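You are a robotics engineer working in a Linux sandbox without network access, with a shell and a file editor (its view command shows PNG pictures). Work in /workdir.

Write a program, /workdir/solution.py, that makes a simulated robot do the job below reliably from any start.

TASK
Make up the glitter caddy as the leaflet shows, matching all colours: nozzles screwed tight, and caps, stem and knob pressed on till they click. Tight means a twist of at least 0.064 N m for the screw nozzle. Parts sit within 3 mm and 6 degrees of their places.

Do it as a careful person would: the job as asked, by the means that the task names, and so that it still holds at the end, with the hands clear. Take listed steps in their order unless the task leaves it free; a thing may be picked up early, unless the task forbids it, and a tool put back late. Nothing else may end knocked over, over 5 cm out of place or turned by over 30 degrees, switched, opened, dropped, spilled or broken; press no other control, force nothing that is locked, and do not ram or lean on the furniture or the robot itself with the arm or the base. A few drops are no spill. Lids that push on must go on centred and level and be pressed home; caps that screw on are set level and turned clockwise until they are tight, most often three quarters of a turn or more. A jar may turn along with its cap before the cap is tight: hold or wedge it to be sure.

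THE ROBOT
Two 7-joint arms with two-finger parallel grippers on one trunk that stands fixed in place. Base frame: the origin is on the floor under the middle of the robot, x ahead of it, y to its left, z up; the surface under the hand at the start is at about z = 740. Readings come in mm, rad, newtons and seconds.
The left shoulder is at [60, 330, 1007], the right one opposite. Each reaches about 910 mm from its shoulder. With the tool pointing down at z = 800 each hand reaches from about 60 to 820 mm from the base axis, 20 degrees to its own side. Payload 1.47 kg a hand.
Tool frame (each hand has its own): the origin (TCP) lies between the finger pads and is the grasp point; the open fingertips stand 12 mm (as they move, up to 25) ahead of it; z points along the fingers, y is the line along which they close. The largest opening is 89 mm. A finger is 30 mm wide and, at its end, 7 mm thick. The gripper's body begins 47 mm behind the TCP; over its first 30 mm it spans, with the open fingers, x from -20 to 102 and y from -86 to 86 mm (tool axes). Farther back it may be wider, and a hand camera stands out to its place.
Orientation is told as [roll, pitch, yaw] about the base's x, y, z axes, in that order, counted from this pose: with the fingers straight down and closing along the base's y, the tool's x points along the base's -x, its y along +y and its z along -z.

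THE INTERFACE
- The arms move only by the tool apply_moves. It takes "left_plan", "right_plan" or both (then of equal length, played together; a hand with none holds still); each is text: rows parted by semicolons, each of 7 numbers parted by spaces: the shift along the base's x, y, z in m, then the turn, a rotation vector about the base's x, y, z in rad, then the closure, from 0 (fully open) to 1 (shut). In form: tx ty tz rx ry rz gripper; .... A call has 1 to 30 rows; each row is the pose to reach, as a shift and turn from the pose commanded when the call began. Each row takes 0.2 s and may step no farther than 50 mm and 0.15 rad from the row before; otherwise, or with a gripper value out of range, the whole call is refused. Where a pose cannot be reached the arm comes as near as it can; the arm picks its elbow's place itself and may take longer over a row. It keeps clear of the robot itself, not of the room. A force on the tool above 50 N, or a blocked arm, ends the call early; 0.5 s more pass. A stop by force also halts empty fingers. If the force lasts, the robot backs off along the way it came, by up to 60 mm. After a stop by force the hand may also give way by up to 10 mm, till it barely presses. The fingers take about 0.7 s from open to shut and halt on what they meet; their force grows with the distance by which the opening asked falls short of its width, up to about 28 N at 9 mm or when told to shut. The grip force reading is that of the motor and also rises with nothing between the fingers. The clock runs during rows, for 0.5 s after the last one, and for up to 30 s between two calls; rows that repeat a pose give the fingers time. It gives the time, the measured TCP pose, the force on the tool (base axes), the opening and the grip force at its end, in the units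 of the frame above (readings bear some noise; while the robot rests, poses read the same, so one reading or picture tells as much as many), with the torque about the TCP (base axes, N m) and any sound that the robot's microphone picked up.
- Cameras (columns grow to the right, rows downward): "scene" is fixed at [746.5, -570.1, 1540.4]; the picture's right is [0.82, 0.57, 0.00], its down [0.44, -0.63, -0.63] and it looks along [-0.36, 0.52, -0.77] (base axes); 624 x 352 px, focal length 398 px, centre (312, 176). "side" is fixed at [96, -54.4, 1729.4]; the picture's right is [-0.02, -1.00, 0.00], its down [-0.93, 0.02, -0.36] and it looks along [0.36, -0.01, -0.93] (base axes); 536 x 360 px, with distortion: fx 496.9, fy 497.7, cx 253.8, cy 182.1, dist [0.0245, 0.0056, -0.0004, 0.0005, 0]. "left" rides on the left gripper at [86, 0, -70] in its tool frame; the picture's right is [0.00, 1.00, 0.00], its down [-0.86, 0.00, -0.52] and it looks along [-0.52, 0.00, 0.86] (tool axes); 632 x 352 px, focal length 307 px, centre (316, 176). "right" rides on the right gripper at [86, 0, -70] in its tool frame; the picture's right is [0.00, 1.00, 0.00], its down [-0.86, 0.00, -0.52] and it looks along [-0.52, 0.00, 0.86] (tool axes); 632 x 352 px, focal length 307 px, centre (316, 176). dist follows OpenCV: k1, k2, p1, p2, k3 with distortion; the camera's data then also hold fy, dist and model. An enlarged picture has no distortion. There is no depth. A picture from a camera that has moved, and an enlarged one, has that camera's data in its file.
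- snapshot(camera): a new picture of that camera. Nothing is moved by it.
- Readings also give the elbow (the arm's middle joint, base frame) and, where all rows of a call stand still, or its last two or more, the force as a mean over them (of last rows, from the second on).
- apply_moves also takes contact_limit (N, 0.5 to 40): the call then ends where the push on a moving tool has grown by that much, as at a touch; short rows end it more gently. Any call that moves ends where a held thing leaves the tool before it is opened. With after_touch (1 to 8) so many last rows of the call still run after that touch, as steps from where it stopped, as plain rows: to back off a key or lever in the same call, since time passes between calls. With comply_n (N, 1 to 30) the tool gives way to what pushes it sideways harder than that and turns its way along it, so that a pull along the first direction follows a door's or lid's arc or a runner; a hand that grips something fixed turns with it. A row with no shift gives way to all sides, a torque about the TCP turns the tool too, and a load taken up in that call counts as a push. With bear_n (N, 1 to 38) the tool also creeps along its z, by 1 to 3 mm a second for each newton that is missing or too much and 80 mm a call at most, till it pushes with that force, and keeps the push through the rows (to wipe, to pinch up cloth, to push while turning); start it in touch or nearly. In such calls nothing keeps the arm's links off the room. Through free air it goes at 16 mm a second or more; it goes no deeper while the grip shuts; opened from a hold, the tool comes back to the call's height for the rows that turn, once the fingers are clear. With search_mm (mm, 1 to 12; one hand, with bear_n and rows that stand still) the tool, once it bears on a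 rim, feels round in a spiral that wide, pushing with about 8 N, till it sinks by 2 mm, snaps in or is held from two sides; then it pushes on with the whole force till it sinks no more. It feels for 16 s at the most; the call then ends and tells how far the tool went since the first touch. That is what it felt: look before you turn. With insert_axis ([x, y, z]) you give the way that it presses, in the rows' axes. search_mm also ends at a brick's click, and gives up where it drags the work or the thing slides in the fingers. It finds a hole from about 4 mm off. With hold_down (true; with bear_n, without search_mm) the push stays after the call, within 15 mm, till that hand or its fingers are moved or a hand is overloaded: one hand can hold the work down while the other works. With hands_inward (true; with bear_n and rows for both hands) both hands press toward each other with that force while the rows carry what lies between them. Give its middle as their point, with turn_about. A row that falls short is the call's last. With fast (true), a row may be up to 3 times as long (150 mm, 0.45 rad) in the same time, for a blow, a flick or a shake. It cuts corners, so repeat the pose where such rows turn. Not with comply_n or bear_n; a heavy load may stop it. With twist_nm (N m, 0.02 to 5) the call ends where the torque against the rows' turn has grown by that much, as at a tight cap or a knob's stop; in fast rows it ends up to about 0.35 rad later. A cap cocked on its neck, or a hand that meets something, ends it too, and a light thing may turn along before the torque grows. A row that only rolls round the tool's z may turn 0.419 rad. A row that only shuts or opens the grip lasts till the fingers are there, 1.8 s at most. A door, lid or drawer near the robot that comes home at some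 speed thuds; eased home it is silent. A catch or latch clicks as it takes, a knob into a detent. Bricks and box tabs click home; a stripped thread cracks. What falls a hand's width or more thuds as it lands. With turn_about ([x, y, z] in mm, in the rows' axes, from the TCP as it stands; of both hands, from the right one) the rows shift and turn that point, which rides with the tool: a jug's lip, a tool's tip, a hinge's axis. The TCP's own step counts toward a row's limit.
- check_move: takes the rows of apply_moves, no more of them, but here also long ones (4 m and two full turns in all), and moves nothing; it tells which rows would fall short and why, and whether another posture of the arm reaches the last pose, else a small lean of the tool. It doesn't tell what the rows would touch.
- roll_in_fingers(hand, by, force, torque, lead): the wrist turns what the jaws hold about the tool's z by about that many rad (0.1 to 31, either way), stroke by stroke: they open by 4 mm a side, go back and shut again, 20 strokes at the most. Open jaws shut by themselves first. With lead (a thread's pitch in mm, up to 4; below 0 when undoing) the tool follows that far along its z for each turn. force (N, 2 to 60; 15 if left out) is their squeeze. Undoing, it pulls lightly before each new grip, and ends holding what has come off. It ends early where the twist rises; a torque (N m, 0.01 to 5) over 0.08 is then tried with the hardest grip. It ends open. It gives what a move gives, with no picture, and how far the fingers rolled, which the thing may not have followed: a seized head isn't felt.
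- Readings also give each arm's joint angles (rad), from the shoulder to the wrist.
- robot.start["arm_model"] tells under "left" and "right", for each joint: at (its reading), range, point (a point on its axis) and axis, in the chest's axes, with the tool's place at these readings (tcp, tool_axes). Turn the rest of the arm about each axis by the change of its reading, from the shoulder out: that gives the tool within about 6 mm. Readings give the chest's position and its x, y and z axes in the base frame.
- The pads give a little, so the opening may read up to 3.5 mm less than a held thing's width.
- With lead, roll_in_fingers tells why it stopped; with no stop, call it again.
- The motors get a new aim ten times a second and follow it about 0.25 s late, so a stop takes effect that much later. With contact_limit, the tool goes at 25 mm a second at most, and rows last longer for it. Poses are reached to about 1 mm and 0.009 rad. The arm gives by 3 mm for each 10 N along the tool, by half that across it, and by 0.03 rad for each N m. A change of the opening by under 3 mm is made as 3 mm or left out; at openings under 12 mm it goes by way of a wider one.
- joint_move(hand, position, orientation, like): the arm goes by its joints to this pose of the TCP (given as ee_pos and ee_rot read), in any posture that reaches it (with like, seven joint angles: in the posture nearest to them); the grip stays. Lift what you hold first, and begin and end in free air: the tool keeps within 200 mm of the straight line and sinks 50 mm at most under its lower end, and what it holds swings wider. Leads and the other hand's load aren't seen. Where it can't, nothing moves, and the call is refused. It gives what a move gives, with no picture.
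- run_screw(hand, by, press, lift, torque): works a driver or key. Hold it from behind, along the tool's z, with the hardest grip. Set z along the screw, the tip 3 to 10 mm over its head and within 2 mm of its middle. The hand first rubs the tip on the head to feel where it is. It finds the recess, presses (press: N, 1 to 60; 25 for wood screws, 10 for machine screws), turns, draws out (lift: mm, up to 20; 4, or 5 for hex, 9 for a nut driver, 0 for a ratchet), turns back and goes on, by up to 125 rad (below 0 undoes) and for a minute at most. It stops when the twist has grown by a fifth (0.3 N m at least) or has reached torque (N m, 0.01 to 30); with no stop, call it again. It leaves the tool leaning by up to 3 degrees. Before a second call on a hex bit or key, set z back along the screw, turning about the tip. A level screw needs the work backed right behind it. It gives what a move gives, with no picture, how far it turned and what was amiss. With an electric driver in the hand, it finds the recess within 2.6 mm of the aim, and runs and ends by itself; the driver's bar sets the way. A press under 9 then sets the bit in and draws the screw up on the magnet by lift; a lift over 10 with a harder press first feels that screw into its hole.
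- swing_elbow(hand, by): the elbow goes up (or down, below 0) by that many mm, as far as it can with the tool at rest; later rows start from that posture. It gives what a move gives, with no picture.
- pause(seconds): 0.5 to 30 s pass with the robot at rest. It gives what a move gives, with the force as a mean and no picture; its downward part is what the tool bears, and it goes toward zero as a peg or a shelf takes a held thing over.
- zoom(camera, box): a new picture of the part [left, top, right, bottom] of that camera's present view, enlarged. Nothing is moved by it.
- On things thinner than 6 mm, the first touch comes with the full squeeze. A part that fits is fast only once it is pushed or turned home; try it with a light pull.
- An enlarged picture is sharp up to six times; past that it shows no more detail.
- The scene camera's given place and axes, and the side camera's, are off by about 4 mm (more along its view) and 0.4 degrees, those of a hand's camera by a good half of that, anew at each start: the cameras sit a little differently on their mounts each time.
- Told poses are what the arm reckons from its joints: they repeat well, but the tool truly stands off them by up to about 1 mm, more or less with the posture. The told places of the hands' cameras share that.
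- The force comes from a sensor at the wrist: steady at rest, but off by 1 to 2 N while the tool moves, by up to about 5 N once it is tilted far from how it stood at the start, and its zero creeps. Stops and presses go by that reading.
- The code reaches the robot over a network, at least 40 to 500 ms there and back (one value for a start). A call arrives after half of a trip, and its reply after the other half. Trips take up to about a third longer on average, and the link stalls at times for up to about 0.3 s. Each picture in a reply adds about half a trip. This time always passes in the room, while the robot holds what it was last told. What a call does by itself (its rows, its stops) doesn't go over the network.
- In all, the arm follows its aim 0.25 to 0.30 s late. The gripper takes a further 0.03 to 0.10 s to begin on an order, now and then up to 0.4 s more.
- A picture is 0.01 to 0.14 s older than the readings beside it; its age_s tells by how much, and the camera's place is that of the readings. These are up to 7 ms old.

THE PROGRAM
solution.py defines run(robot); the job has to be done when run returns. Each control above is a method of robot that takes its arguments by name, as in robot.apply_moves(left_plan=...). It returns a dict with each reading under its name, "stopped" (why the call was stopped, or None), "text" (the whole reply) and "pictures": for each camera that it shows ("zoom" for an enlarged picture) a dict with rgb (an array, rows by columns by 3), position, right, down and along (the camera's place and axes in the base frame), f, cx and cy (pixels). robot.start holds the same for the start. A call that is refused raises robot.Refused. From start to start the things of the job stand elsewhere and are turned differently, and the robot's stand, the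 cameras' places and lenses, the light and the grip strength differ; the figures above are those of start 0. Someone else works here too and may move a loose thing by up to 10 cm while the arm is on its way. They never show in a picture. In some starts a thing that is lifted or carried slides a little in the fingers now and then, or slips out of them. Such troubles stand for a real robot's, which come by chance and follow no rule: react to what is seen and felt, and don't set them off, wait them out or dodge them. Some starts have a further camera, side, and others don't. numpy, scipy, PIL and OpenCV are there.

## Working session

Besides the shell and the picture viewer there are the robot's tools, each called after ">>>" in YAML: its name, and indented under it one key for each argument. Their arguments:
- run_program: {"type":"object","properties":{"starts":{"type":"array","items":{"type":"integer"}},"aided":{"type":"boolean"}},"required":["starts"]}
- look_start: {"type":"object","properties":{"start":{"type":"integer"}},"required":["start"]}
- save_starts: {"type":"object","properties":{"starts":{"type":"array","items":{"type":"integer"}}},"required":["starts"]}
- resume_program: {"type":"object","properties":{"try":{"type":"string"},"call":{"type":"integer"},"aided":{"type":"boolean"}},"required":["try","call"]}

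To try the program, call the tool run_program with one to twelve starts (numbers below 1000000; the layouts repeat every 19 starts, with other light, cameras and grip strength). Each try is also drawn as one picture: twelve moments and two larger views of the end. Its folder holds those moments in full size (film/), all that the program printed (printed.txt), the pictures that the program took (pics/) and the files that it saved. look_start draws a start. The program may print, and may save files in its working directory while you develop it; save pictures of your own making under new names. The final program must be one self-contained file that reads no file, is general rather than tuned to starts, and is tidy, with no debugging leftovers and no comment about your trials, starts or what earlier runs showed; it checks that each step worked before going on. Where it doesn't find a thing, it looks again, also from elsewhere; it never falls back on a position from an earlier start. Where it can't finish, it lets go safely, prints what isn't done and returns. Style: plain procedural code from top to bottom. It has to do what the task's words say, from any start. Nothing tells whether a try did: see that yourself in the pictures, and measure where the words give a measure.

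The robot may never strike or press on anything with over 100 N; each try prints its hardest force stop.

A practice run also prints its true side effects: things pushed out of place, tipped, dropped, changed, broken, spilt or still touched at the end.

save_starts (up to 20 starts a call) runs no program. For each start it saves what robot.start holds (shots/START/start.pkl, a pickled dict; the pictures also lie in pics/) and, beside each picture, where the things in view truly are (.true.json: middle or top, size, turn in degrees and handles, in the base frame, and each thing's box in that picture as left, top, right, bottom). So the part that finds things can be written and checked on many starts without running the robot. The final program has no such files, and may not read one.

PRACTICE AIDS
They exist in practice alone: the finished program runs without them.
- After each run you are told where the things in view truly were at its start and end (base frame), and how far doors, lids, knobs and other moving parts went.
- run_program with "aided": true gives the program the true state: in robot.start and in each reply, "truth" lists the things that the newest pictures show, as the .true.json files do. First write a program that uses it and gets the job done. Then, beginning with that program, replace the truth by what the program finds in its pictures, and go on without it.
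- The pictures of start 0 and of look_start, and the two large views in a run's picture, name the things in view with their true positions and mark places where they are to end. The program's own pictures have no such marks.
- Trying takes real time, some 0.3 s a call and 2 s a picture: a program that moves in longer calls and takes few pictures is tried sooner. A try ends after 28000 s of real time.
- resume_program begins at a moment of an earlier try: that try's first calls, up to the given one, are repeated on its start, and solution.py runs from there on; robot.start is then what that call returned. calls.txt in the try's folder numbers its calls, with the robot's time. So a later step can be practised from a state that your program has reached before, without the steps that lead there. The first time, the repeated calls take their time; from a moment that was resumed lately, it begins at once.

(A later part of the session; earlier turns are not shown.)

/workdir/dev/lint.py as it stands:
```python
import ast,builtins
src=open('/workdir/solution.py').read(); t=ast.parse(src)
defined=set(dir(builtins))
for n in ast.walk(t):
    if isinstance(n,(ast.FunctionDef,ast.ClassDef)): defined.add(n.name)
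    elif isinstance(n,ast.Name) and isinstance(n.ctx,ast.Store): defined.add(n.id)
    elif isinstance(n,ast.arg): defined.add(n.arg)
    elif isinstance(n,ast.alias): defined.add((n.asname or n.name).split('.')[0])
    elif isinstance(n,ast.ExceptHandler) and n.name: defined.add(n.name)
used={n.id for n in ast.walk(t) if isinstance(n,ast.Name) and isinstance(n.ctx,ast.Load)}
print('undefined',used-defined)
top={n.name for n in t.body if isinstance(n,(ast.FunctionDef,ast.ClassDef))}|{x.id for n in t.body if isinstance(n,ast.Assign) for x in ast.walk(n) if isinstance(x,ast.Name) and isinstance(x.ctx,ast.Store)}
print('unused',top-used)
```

View /workdir/dev/end_036b.png

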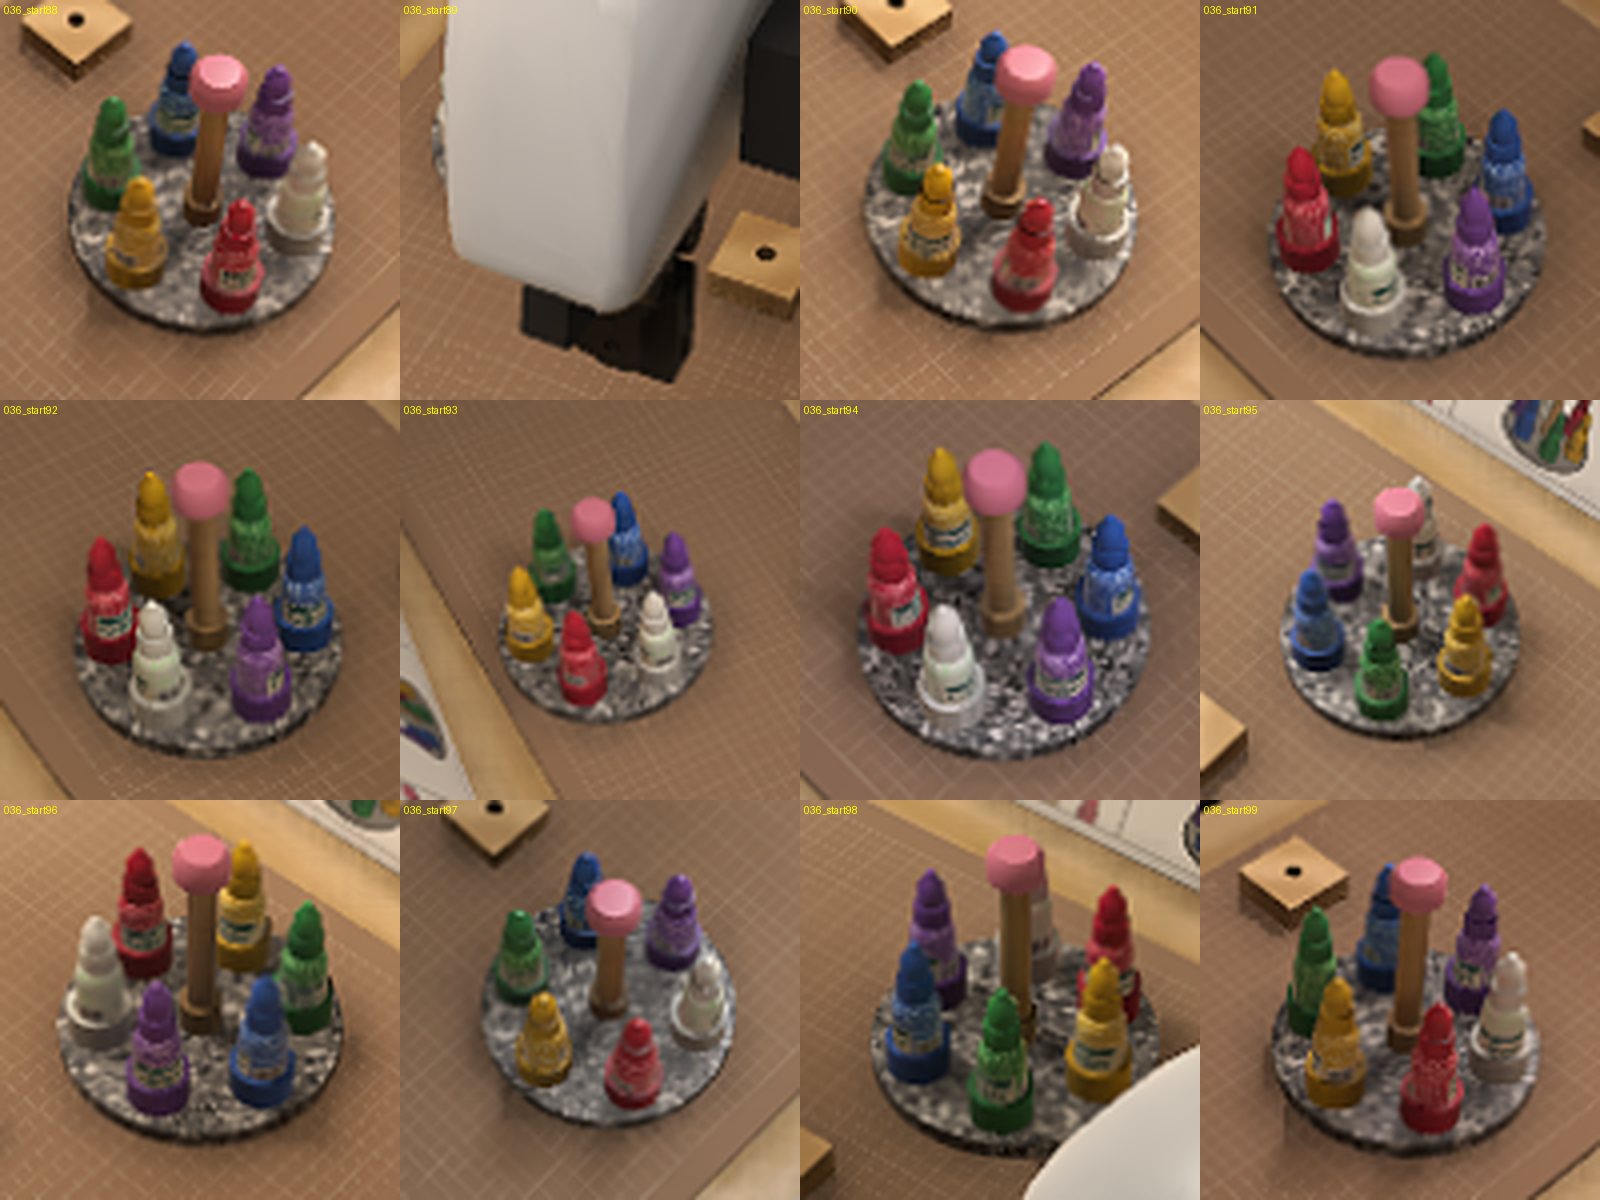

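View /workdir/dev/end_036c.png

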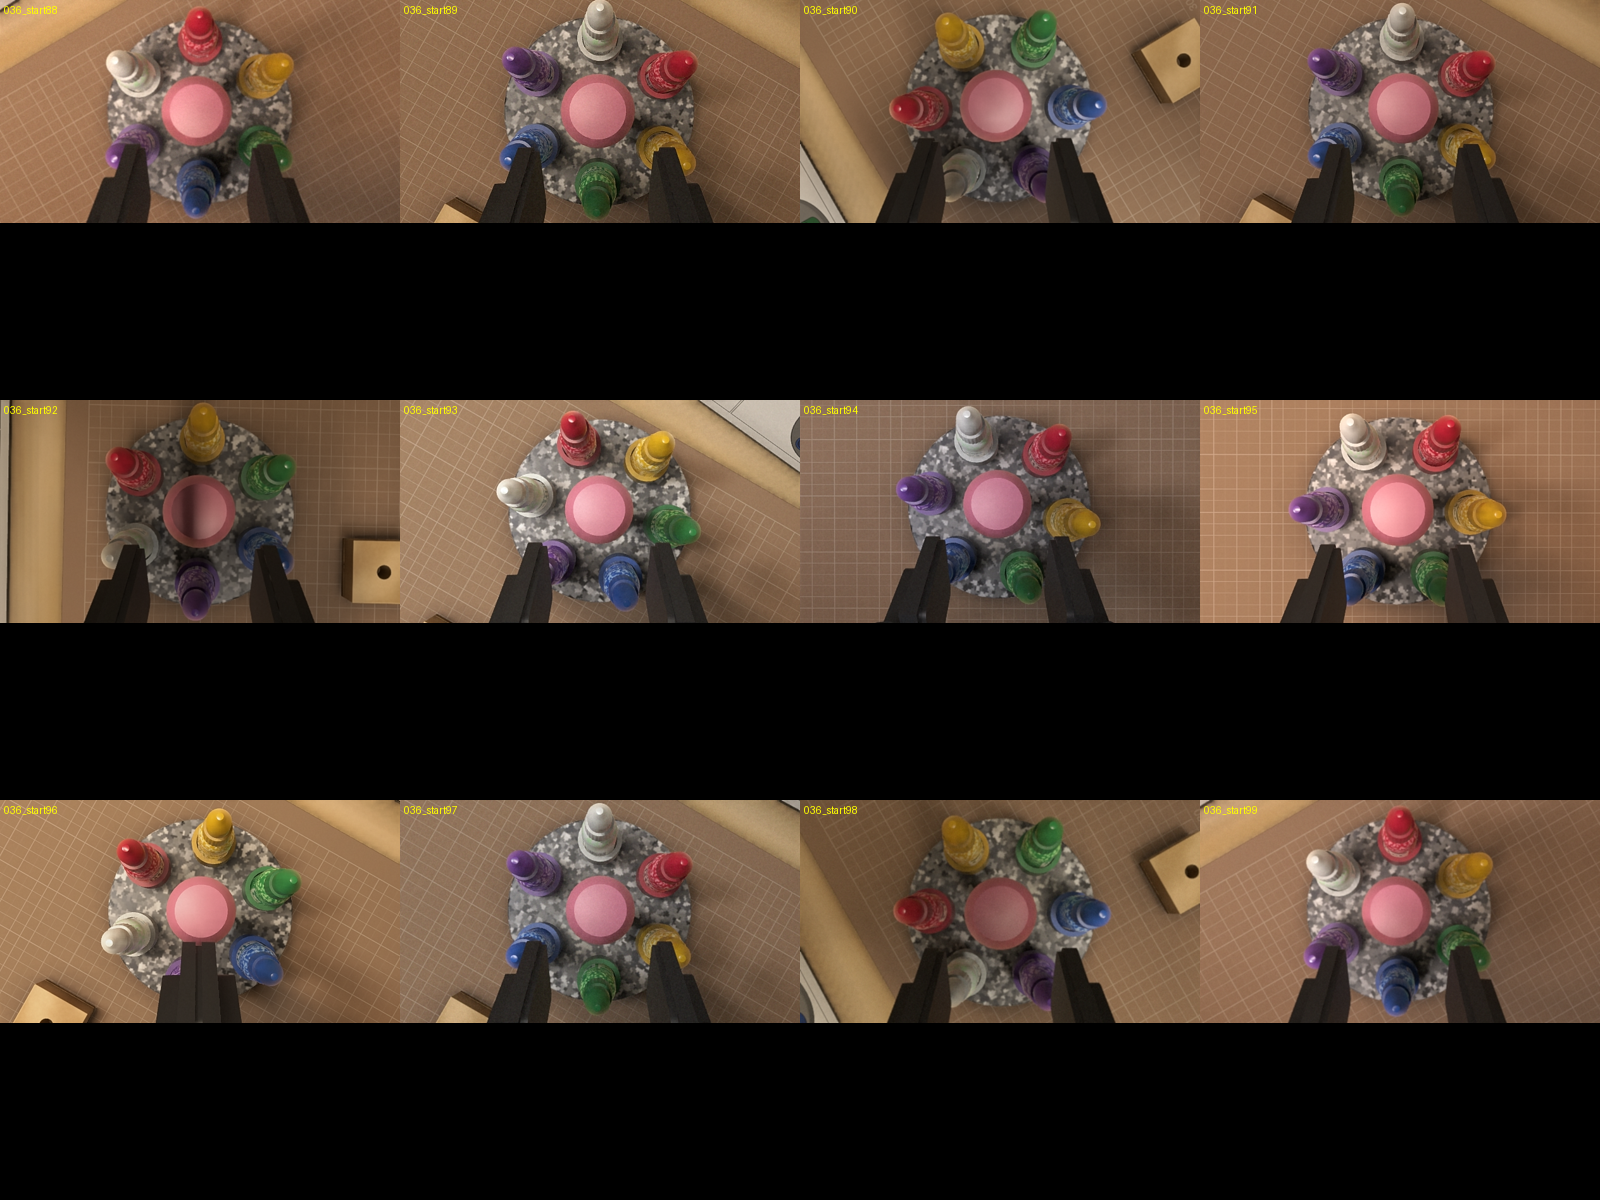

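```bash
cd /workdir; python dev/lint.py; cmp solution.py runs/036_start99/solution.py && echo "same as the file that ran"; echo "--- imports"; grep -nE '^(import|from) ' solution.py; echo "--- file/truth use"; grep -nE 'open\(|truth|pickle|imwrite|\.save\(|np\.load|os\.' solution.py; echo "--- prints"; grep -n 'print(' solution.py; echo "--- words"; grep -niE 'trial|debug|todo|earlier run|practice|start [0-9]' solution.py; echo "--- printed"; for d in runs/036_start*; do echo "$d: $(tr '\n' '|' < $d/printed.txt | sed 's/; the commanded pose is now the measured one//g')"; done
```

```text
undefined set()
unused {'run'}
same as the file that ran
--- imports
6:import cv2
7:import numpy as np
8:from scipy.ndimage import gaussian_filter1d
9:from scipy.optimize import least_squares
10:from scipy.spatial.transform import Rotation
--- file/truth use
--- prints
1160:            print(f'could not get to a viewpoint: {trouble}')
1770:            print(f'{trouble}; trying again')
1784:        print(f'giving up: {trouble}')
1792:            print(f'the hands are not clear yet: {trouble}')
1793:    print('not done: ' + ', '.join(f'{colour} {kind}' for kind, colour in to_do) if to_do else 'the caddy is made up')
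--- words
--- printed
runs/036_start88: the caddy is made up|
runs/036_start89: the caddy is made up|
runs/036_start90: the caddy is made up|
runs/036_start91: the fingers missed the yellow cap; trying again|the caddy is made up|
runs/036_start92: the caddy is made up|
runs/036_start93: the caddy is made up|
runs/036_start94: the red nozzle has moved; trying again|the caddy is made up|
runs/036_start95: stopped in row 5 (left hand): the held thing left the tool; trying again|the green cap has moved; trying again|the caddy is made up|
runs/036_start96: the green cap cannot be reached; trying again|the caddy is made up|
runs/036_start97: the caddy is made up|
runs/036_start98: stopped in row 4 (right hand): the held thing left the tool; trying again|the blue nozzle has moved; trying again|stopped (left hand): the held thing left the tool; trying again|the caddy is made up|
runs/036_start99: stopped in row 1 (left hand): the held thing left the tool; trying again|stopped in row 6 (left hand): the held thing left the tool; trying again|the caddy is made up|
```

```bash
cd /workdir; sed -n 1,40p solution.py; echo ...; tail -150 solution.py
```

```text
"""Make up the glitter caddy: bottles, nozzles, caps, stem and knob, in the leaflet's order.

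Lengths are in mm and angles in degrees, unless they are joint angles or rotation vectors.
Every part is a body of revolution: its pose is the middle of its base and its axis.
"""
import cv2
import numpy as np
from scipy.ndimage import gaussian_filter1d
from scipy.optimize import least_squares
from scipy.spatial.transform import Rotation

COLOURS = ('green', 'yellow', 'red', 'white', 'purple', 'blue')    # as the leaflet takes them
CUPS = ('red', 'white', 'purple', 'blue', 'green', 'yellow')       # anticlockwise from above
PARTS = [(kind, colour) for kind in ('bottle', 'nozzle', 'cap') for colour in COLOURS] + [('stem', 'wood'), ('knob', 'pink')]
HANDS = ('left', 'right')
UP = np.array([0., 0., 1.])
STILL = np.zeros(3)

# Colours as seen from white: hue, its spread, and the least and the most depth.
HUES = dict(red=(8, 22, .62, 9), pink=(20, 11, .22, .72), purple=(60, 27, .25, 9), blue=(128, 35, .22, 9),
            green=(212, 33, .28, 9), yellow=(283, 24, .33, 9))

# Outlines as (height above the base, radius).
SHAPES = {
    'bottle': np.array([(0, 10.6), (2, 12.6), (43, 12.6), (47, 12.6), (51, 11), (54, 7), (54, 6.1), (63, 6.1)]),
    'nozzle': np.array([(0, 9.75), (12.6, 9.75), (12.6, 5.3), (31, 1.1)]),
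    'cap': np.array([(0, 7.55), (11.4, 7.55), (16.4, 4.1), (20.7, 2)]),
    'knob': np.array([(0, 12), (3.2, 15), (15.5, 15), (20.1, 11.4)]),
    'stem': np.array([(0, 4), (17, 4), (17, 8), (109.5, 8), (109.5, 4), (119, 4)]),
}
TOP_RINGS = dict(bottle=((63, 6.1), (63, 4.1)), stem=((119, 4), (109.5, 8)))
ELEVATIONS = dict(bottle=(0, 17), nozzle=(0, -25), cap=(0, -28), knob=(0,), stem=(0,))    # lying, and leaning or tipped
WIDTH = dict(bottle=25.4, nozzle=19.1, cap=14., knob=29.6, stem=16.)     # as the fingers read it
HOLD_LYING = dict(bottle=43, nozzle=8, cap=6, knob=9, stem=92)           # where the fingertips go, from the base
HOLD_STANDING = dict(bottle=28, nozzle=0, cap=0, knob=0, stem=78)
SLANTS = dict(bottle=(55, 48, 62), nozzle=(52, 58, 47), cap=(60, 54), knob=(55,), stem=(60, 52))    # tool tilts
ZOOM = dict(bottle=2.5, nozzle=3.5, cap=3.5, knob=3.5, stem=1.9)
SEARCH = dict(bottle=(2., 2), nozzle=(1.5, 1), cap=(3., 1), stem=(1.2, 3), knob=(1.2, 3))    # step and rings
BEAR, TIGHT, STROKE, PITCH = 12., .064, 4.9, 1.6 / (2 * np.pi)           # screwing: N, N m, rad, mm per rad
GRIP_UP = 28 * UP                                                        # the TCP then, from a nozzle's place
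...
        raise Trouble(f'the {colour} {kind} did not click')


def roll_rows(angle, shift, opening):
    """Rows that roll the upright tool clockwise."""
    count = int(abs(angle) / .41) + 1
    return [(shift, -UP * angle * k / count, opening) for k in range(1, count + 1)]


def stroke(hand, p, R):
    """Turn the gripped nozzle as far as the wrist goes, pushing lightly; then go back and grip anew. Gives the turn."""
    push, drift, angle, wide = 6 * downward(hand), p - pose(hand)[0], STROKE, WIDTH['nozzle'] + 10
    ease, back = -push - PITCH * angle * UP, drift - push
    if play(hand, [(push, STILL, 0)] + roll_rows(angle, push, 0), twist_nm=.1):
        angle = np.radians((az_tilt(R)[0] - az_tilt(pose(hand)[1])[0] + 30) % 360 - 30)
        ease, back = STILL, p - pose(hand)[0]
    play(hand, [(ease, STILL, 0), (ease, STILL, wide), (back, STILL, wide)] + roll_rows(-angle, back, wide) + [(back, UP * angle, 0)])
    return angle


def lean(hand, shift, push=BEAR, angle=0.):
    """Tip the gripped bottle about its foot, and turn it clockwise by some rad."""
    w, count = np.cross(UP, shift) / 87 - angle * UP, int(norm(shift) / 6 + angle / .1) + 2
    play(hand, [(shift * k, w * k, 0) for k in np.minimum(np.arange(1, count + 2) / count, 1)], bear_n=push)
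    return shift


def tighten(hand, inward, force):
    """Wedge the bottle in its cup by leaning it, and turn the nozzle in small steps. Gives the twist reached."""
    def twist():
        return -reading(hand, 'ft_torque') @ pose(hand)[1][:, 2]

    def missing():
        return (reading(hand, 'contact_force') - idle_force + force * inward) * [1, 1, 0]

    idle_force, idle_twist, twists = reading(hand, 'contact_force'), twist(), [0]
    set_fingers(hand, 0)
    play(hand, [(STILL, STILL, 0)] * 3, bear_n=BEAR)
    leant = lean(hand, 10 * inward - 1.5 * heading(outward(hand, pose(hand)[0])))
    for count, angle in enumerate([.12] * 3 + [.08] * 8):
        for _ in range(2 if count else 7):
            if norm(missing()) > (4 if count else 2.2) and norm(leant) < 22:
                leant = leant + lean(hand, unit(missing()) * min(.4 * norm(missing()), 2.5))
        play(hand, [(STILL, pose(hand)[1][:, 2] * angle * k, 0) for k in (.3, .7, 1)], bear_n=BEAR)
        twists = sorted(twists + [twist() - idle_twist])
        if twists[-1] > 2.4 * TIGHT or twists[-2] > 1.6 * TIGHT:
            break
    lean(hand, -leant, 3, .25)
    set_fingers(hand, WIDTH['nozzle'] + SPARE)
    return twists[-1]


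def screw_tight(colour):
    """Run a nozzle down its thread. The bottle turns along before it is tight, so the last turn is made with it wedged."""
    plan = cheapest([(0, seat('nozzle', colour) + GRIP_UP, frame(outward(hand, cup(colour)))) for hand in HANDS])
    if not plan:
        raise Trouble(f'the {colour} nozzle cannot be reached')
    hand, nozzle, wide = plan[1], W['fitted']['nozzle', colour], WIDTH['nozzle'] + SPARE
    check_caddy(hand)
    p, R = seat('nozzle', colour) + GRIP_UP, frame(outward(hand, cup(colour)) + 142)

    def come_down():
        follow(hand, [(p + 45 * UP, R)], 1, wide)
        if feel_down(hand, p[2], 3):
            raise Trouble(f'something is in the way of the {colour} nozzle')
        home_in(hand, p, R)

    travel(hand, p + 50 * UP, R, wide)
    for attempt in range(4):
        come_down()
        set_fingers(hand, 0)
        to_turn = (nozzle['base'][2] - SEAT_Z['nozzle']) / PITCH + 3
        for _ in range(int(to_turn / STROKE) + 3):
            if to_turn > 0 and holds(hand, WIDTH['nozzle']):
                to_turn -= stroke(hand, p, R)
        set_fingers(hand, wide)
        nudge(hand, 45 * UP, 15)
        proud = feel_top(hand, 'nozzle', colour, R)
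        nozzle['base'][2] = SEAT_Z['nozzle'] + max(proud, 0)
        if proud > 7:
            raise Trouble(f'the {colour} nozzle sits askew')
        if proud < 4:
            come_down()
            twist = tighten(hand, unit((np.r_[W['caddy'][:2], 0] - p) * [1, 1, 0]), 7.5 + attempt / 2)
            nudge(hand, 45 * UP, 15)
            if twist > TIGHT + .012 * (3 - attempt):
                return
    raise Trouble(f'the {colour} nozzle does not get tight')


# ---------------------------------------------------------------- the job

def free_hands():
    """After a mishap: rise, and put down whatever is still held."""
    for hand in HANDS:
        held = W['held'][hand]
        if not W['parked'][hand]:
            if held and reading(hand, 'width') < WIDTH[held['kind']] / 2:
                W['held'][hand] = held = None
            if not held and W['opening'][hand] < 1 and reading(hand, 'width') > 3:
                set_fingers(hand, reading(hand, 'width') + SPARE)
            nudge(hand, UP * np.clip(TRAVEL_Z + 50 - height(hand), 0, 35), 12)
            if held:
                put_down(hand)


def fit(kind, colour):
    """One step of the leaflet, taken up again from where it stands after any mishap."""
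    W['shunned'] = []
    for attempt in range(8):
        try:
            W['mishaps'] = attempt
            if attempt:
                free_hands()
            if (kind, colour) not in W['fitted']:
                hand = fetch(kind, colour)
                W['clicks'] = 0
                set_on(hand)
                let_go(hand, 55)
            if kind == 'nozzle':
                screw_tight(colour)
            elif kind != 'bottle' and not W['clicks']:
                press_on(kind, colour)
            W['fitted'][kind, colour]['base'] = seat(kind, colour)
            return
        except Trouble as trouble:
            print(f'{trouble}; trying again')
    raise Lost(f'the {colour} {kind} could not be fitted')


def run(robot):
    begin(robot)
    to_do = list(PARTS)
    try:
        get_bearings()
        survey()
        while to_do:
            fit(*to_do[0])
            to_do.pop(0)
    except (Trouble, Lost) as trouble:
        print(f'giving up: {trouble}')
    for _ in range(4):
        try:
            free_hands()
            for hand in HANDS:
                park(hand)
            break
        except Trouble as trouble:
            print(f'the hands are not clear yet: {trouble}')
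    print('not done: ' + ', '.join(f'{colour} {kind}' for kind, colour in to_do) if to_do else 'the caddy is made up')
```

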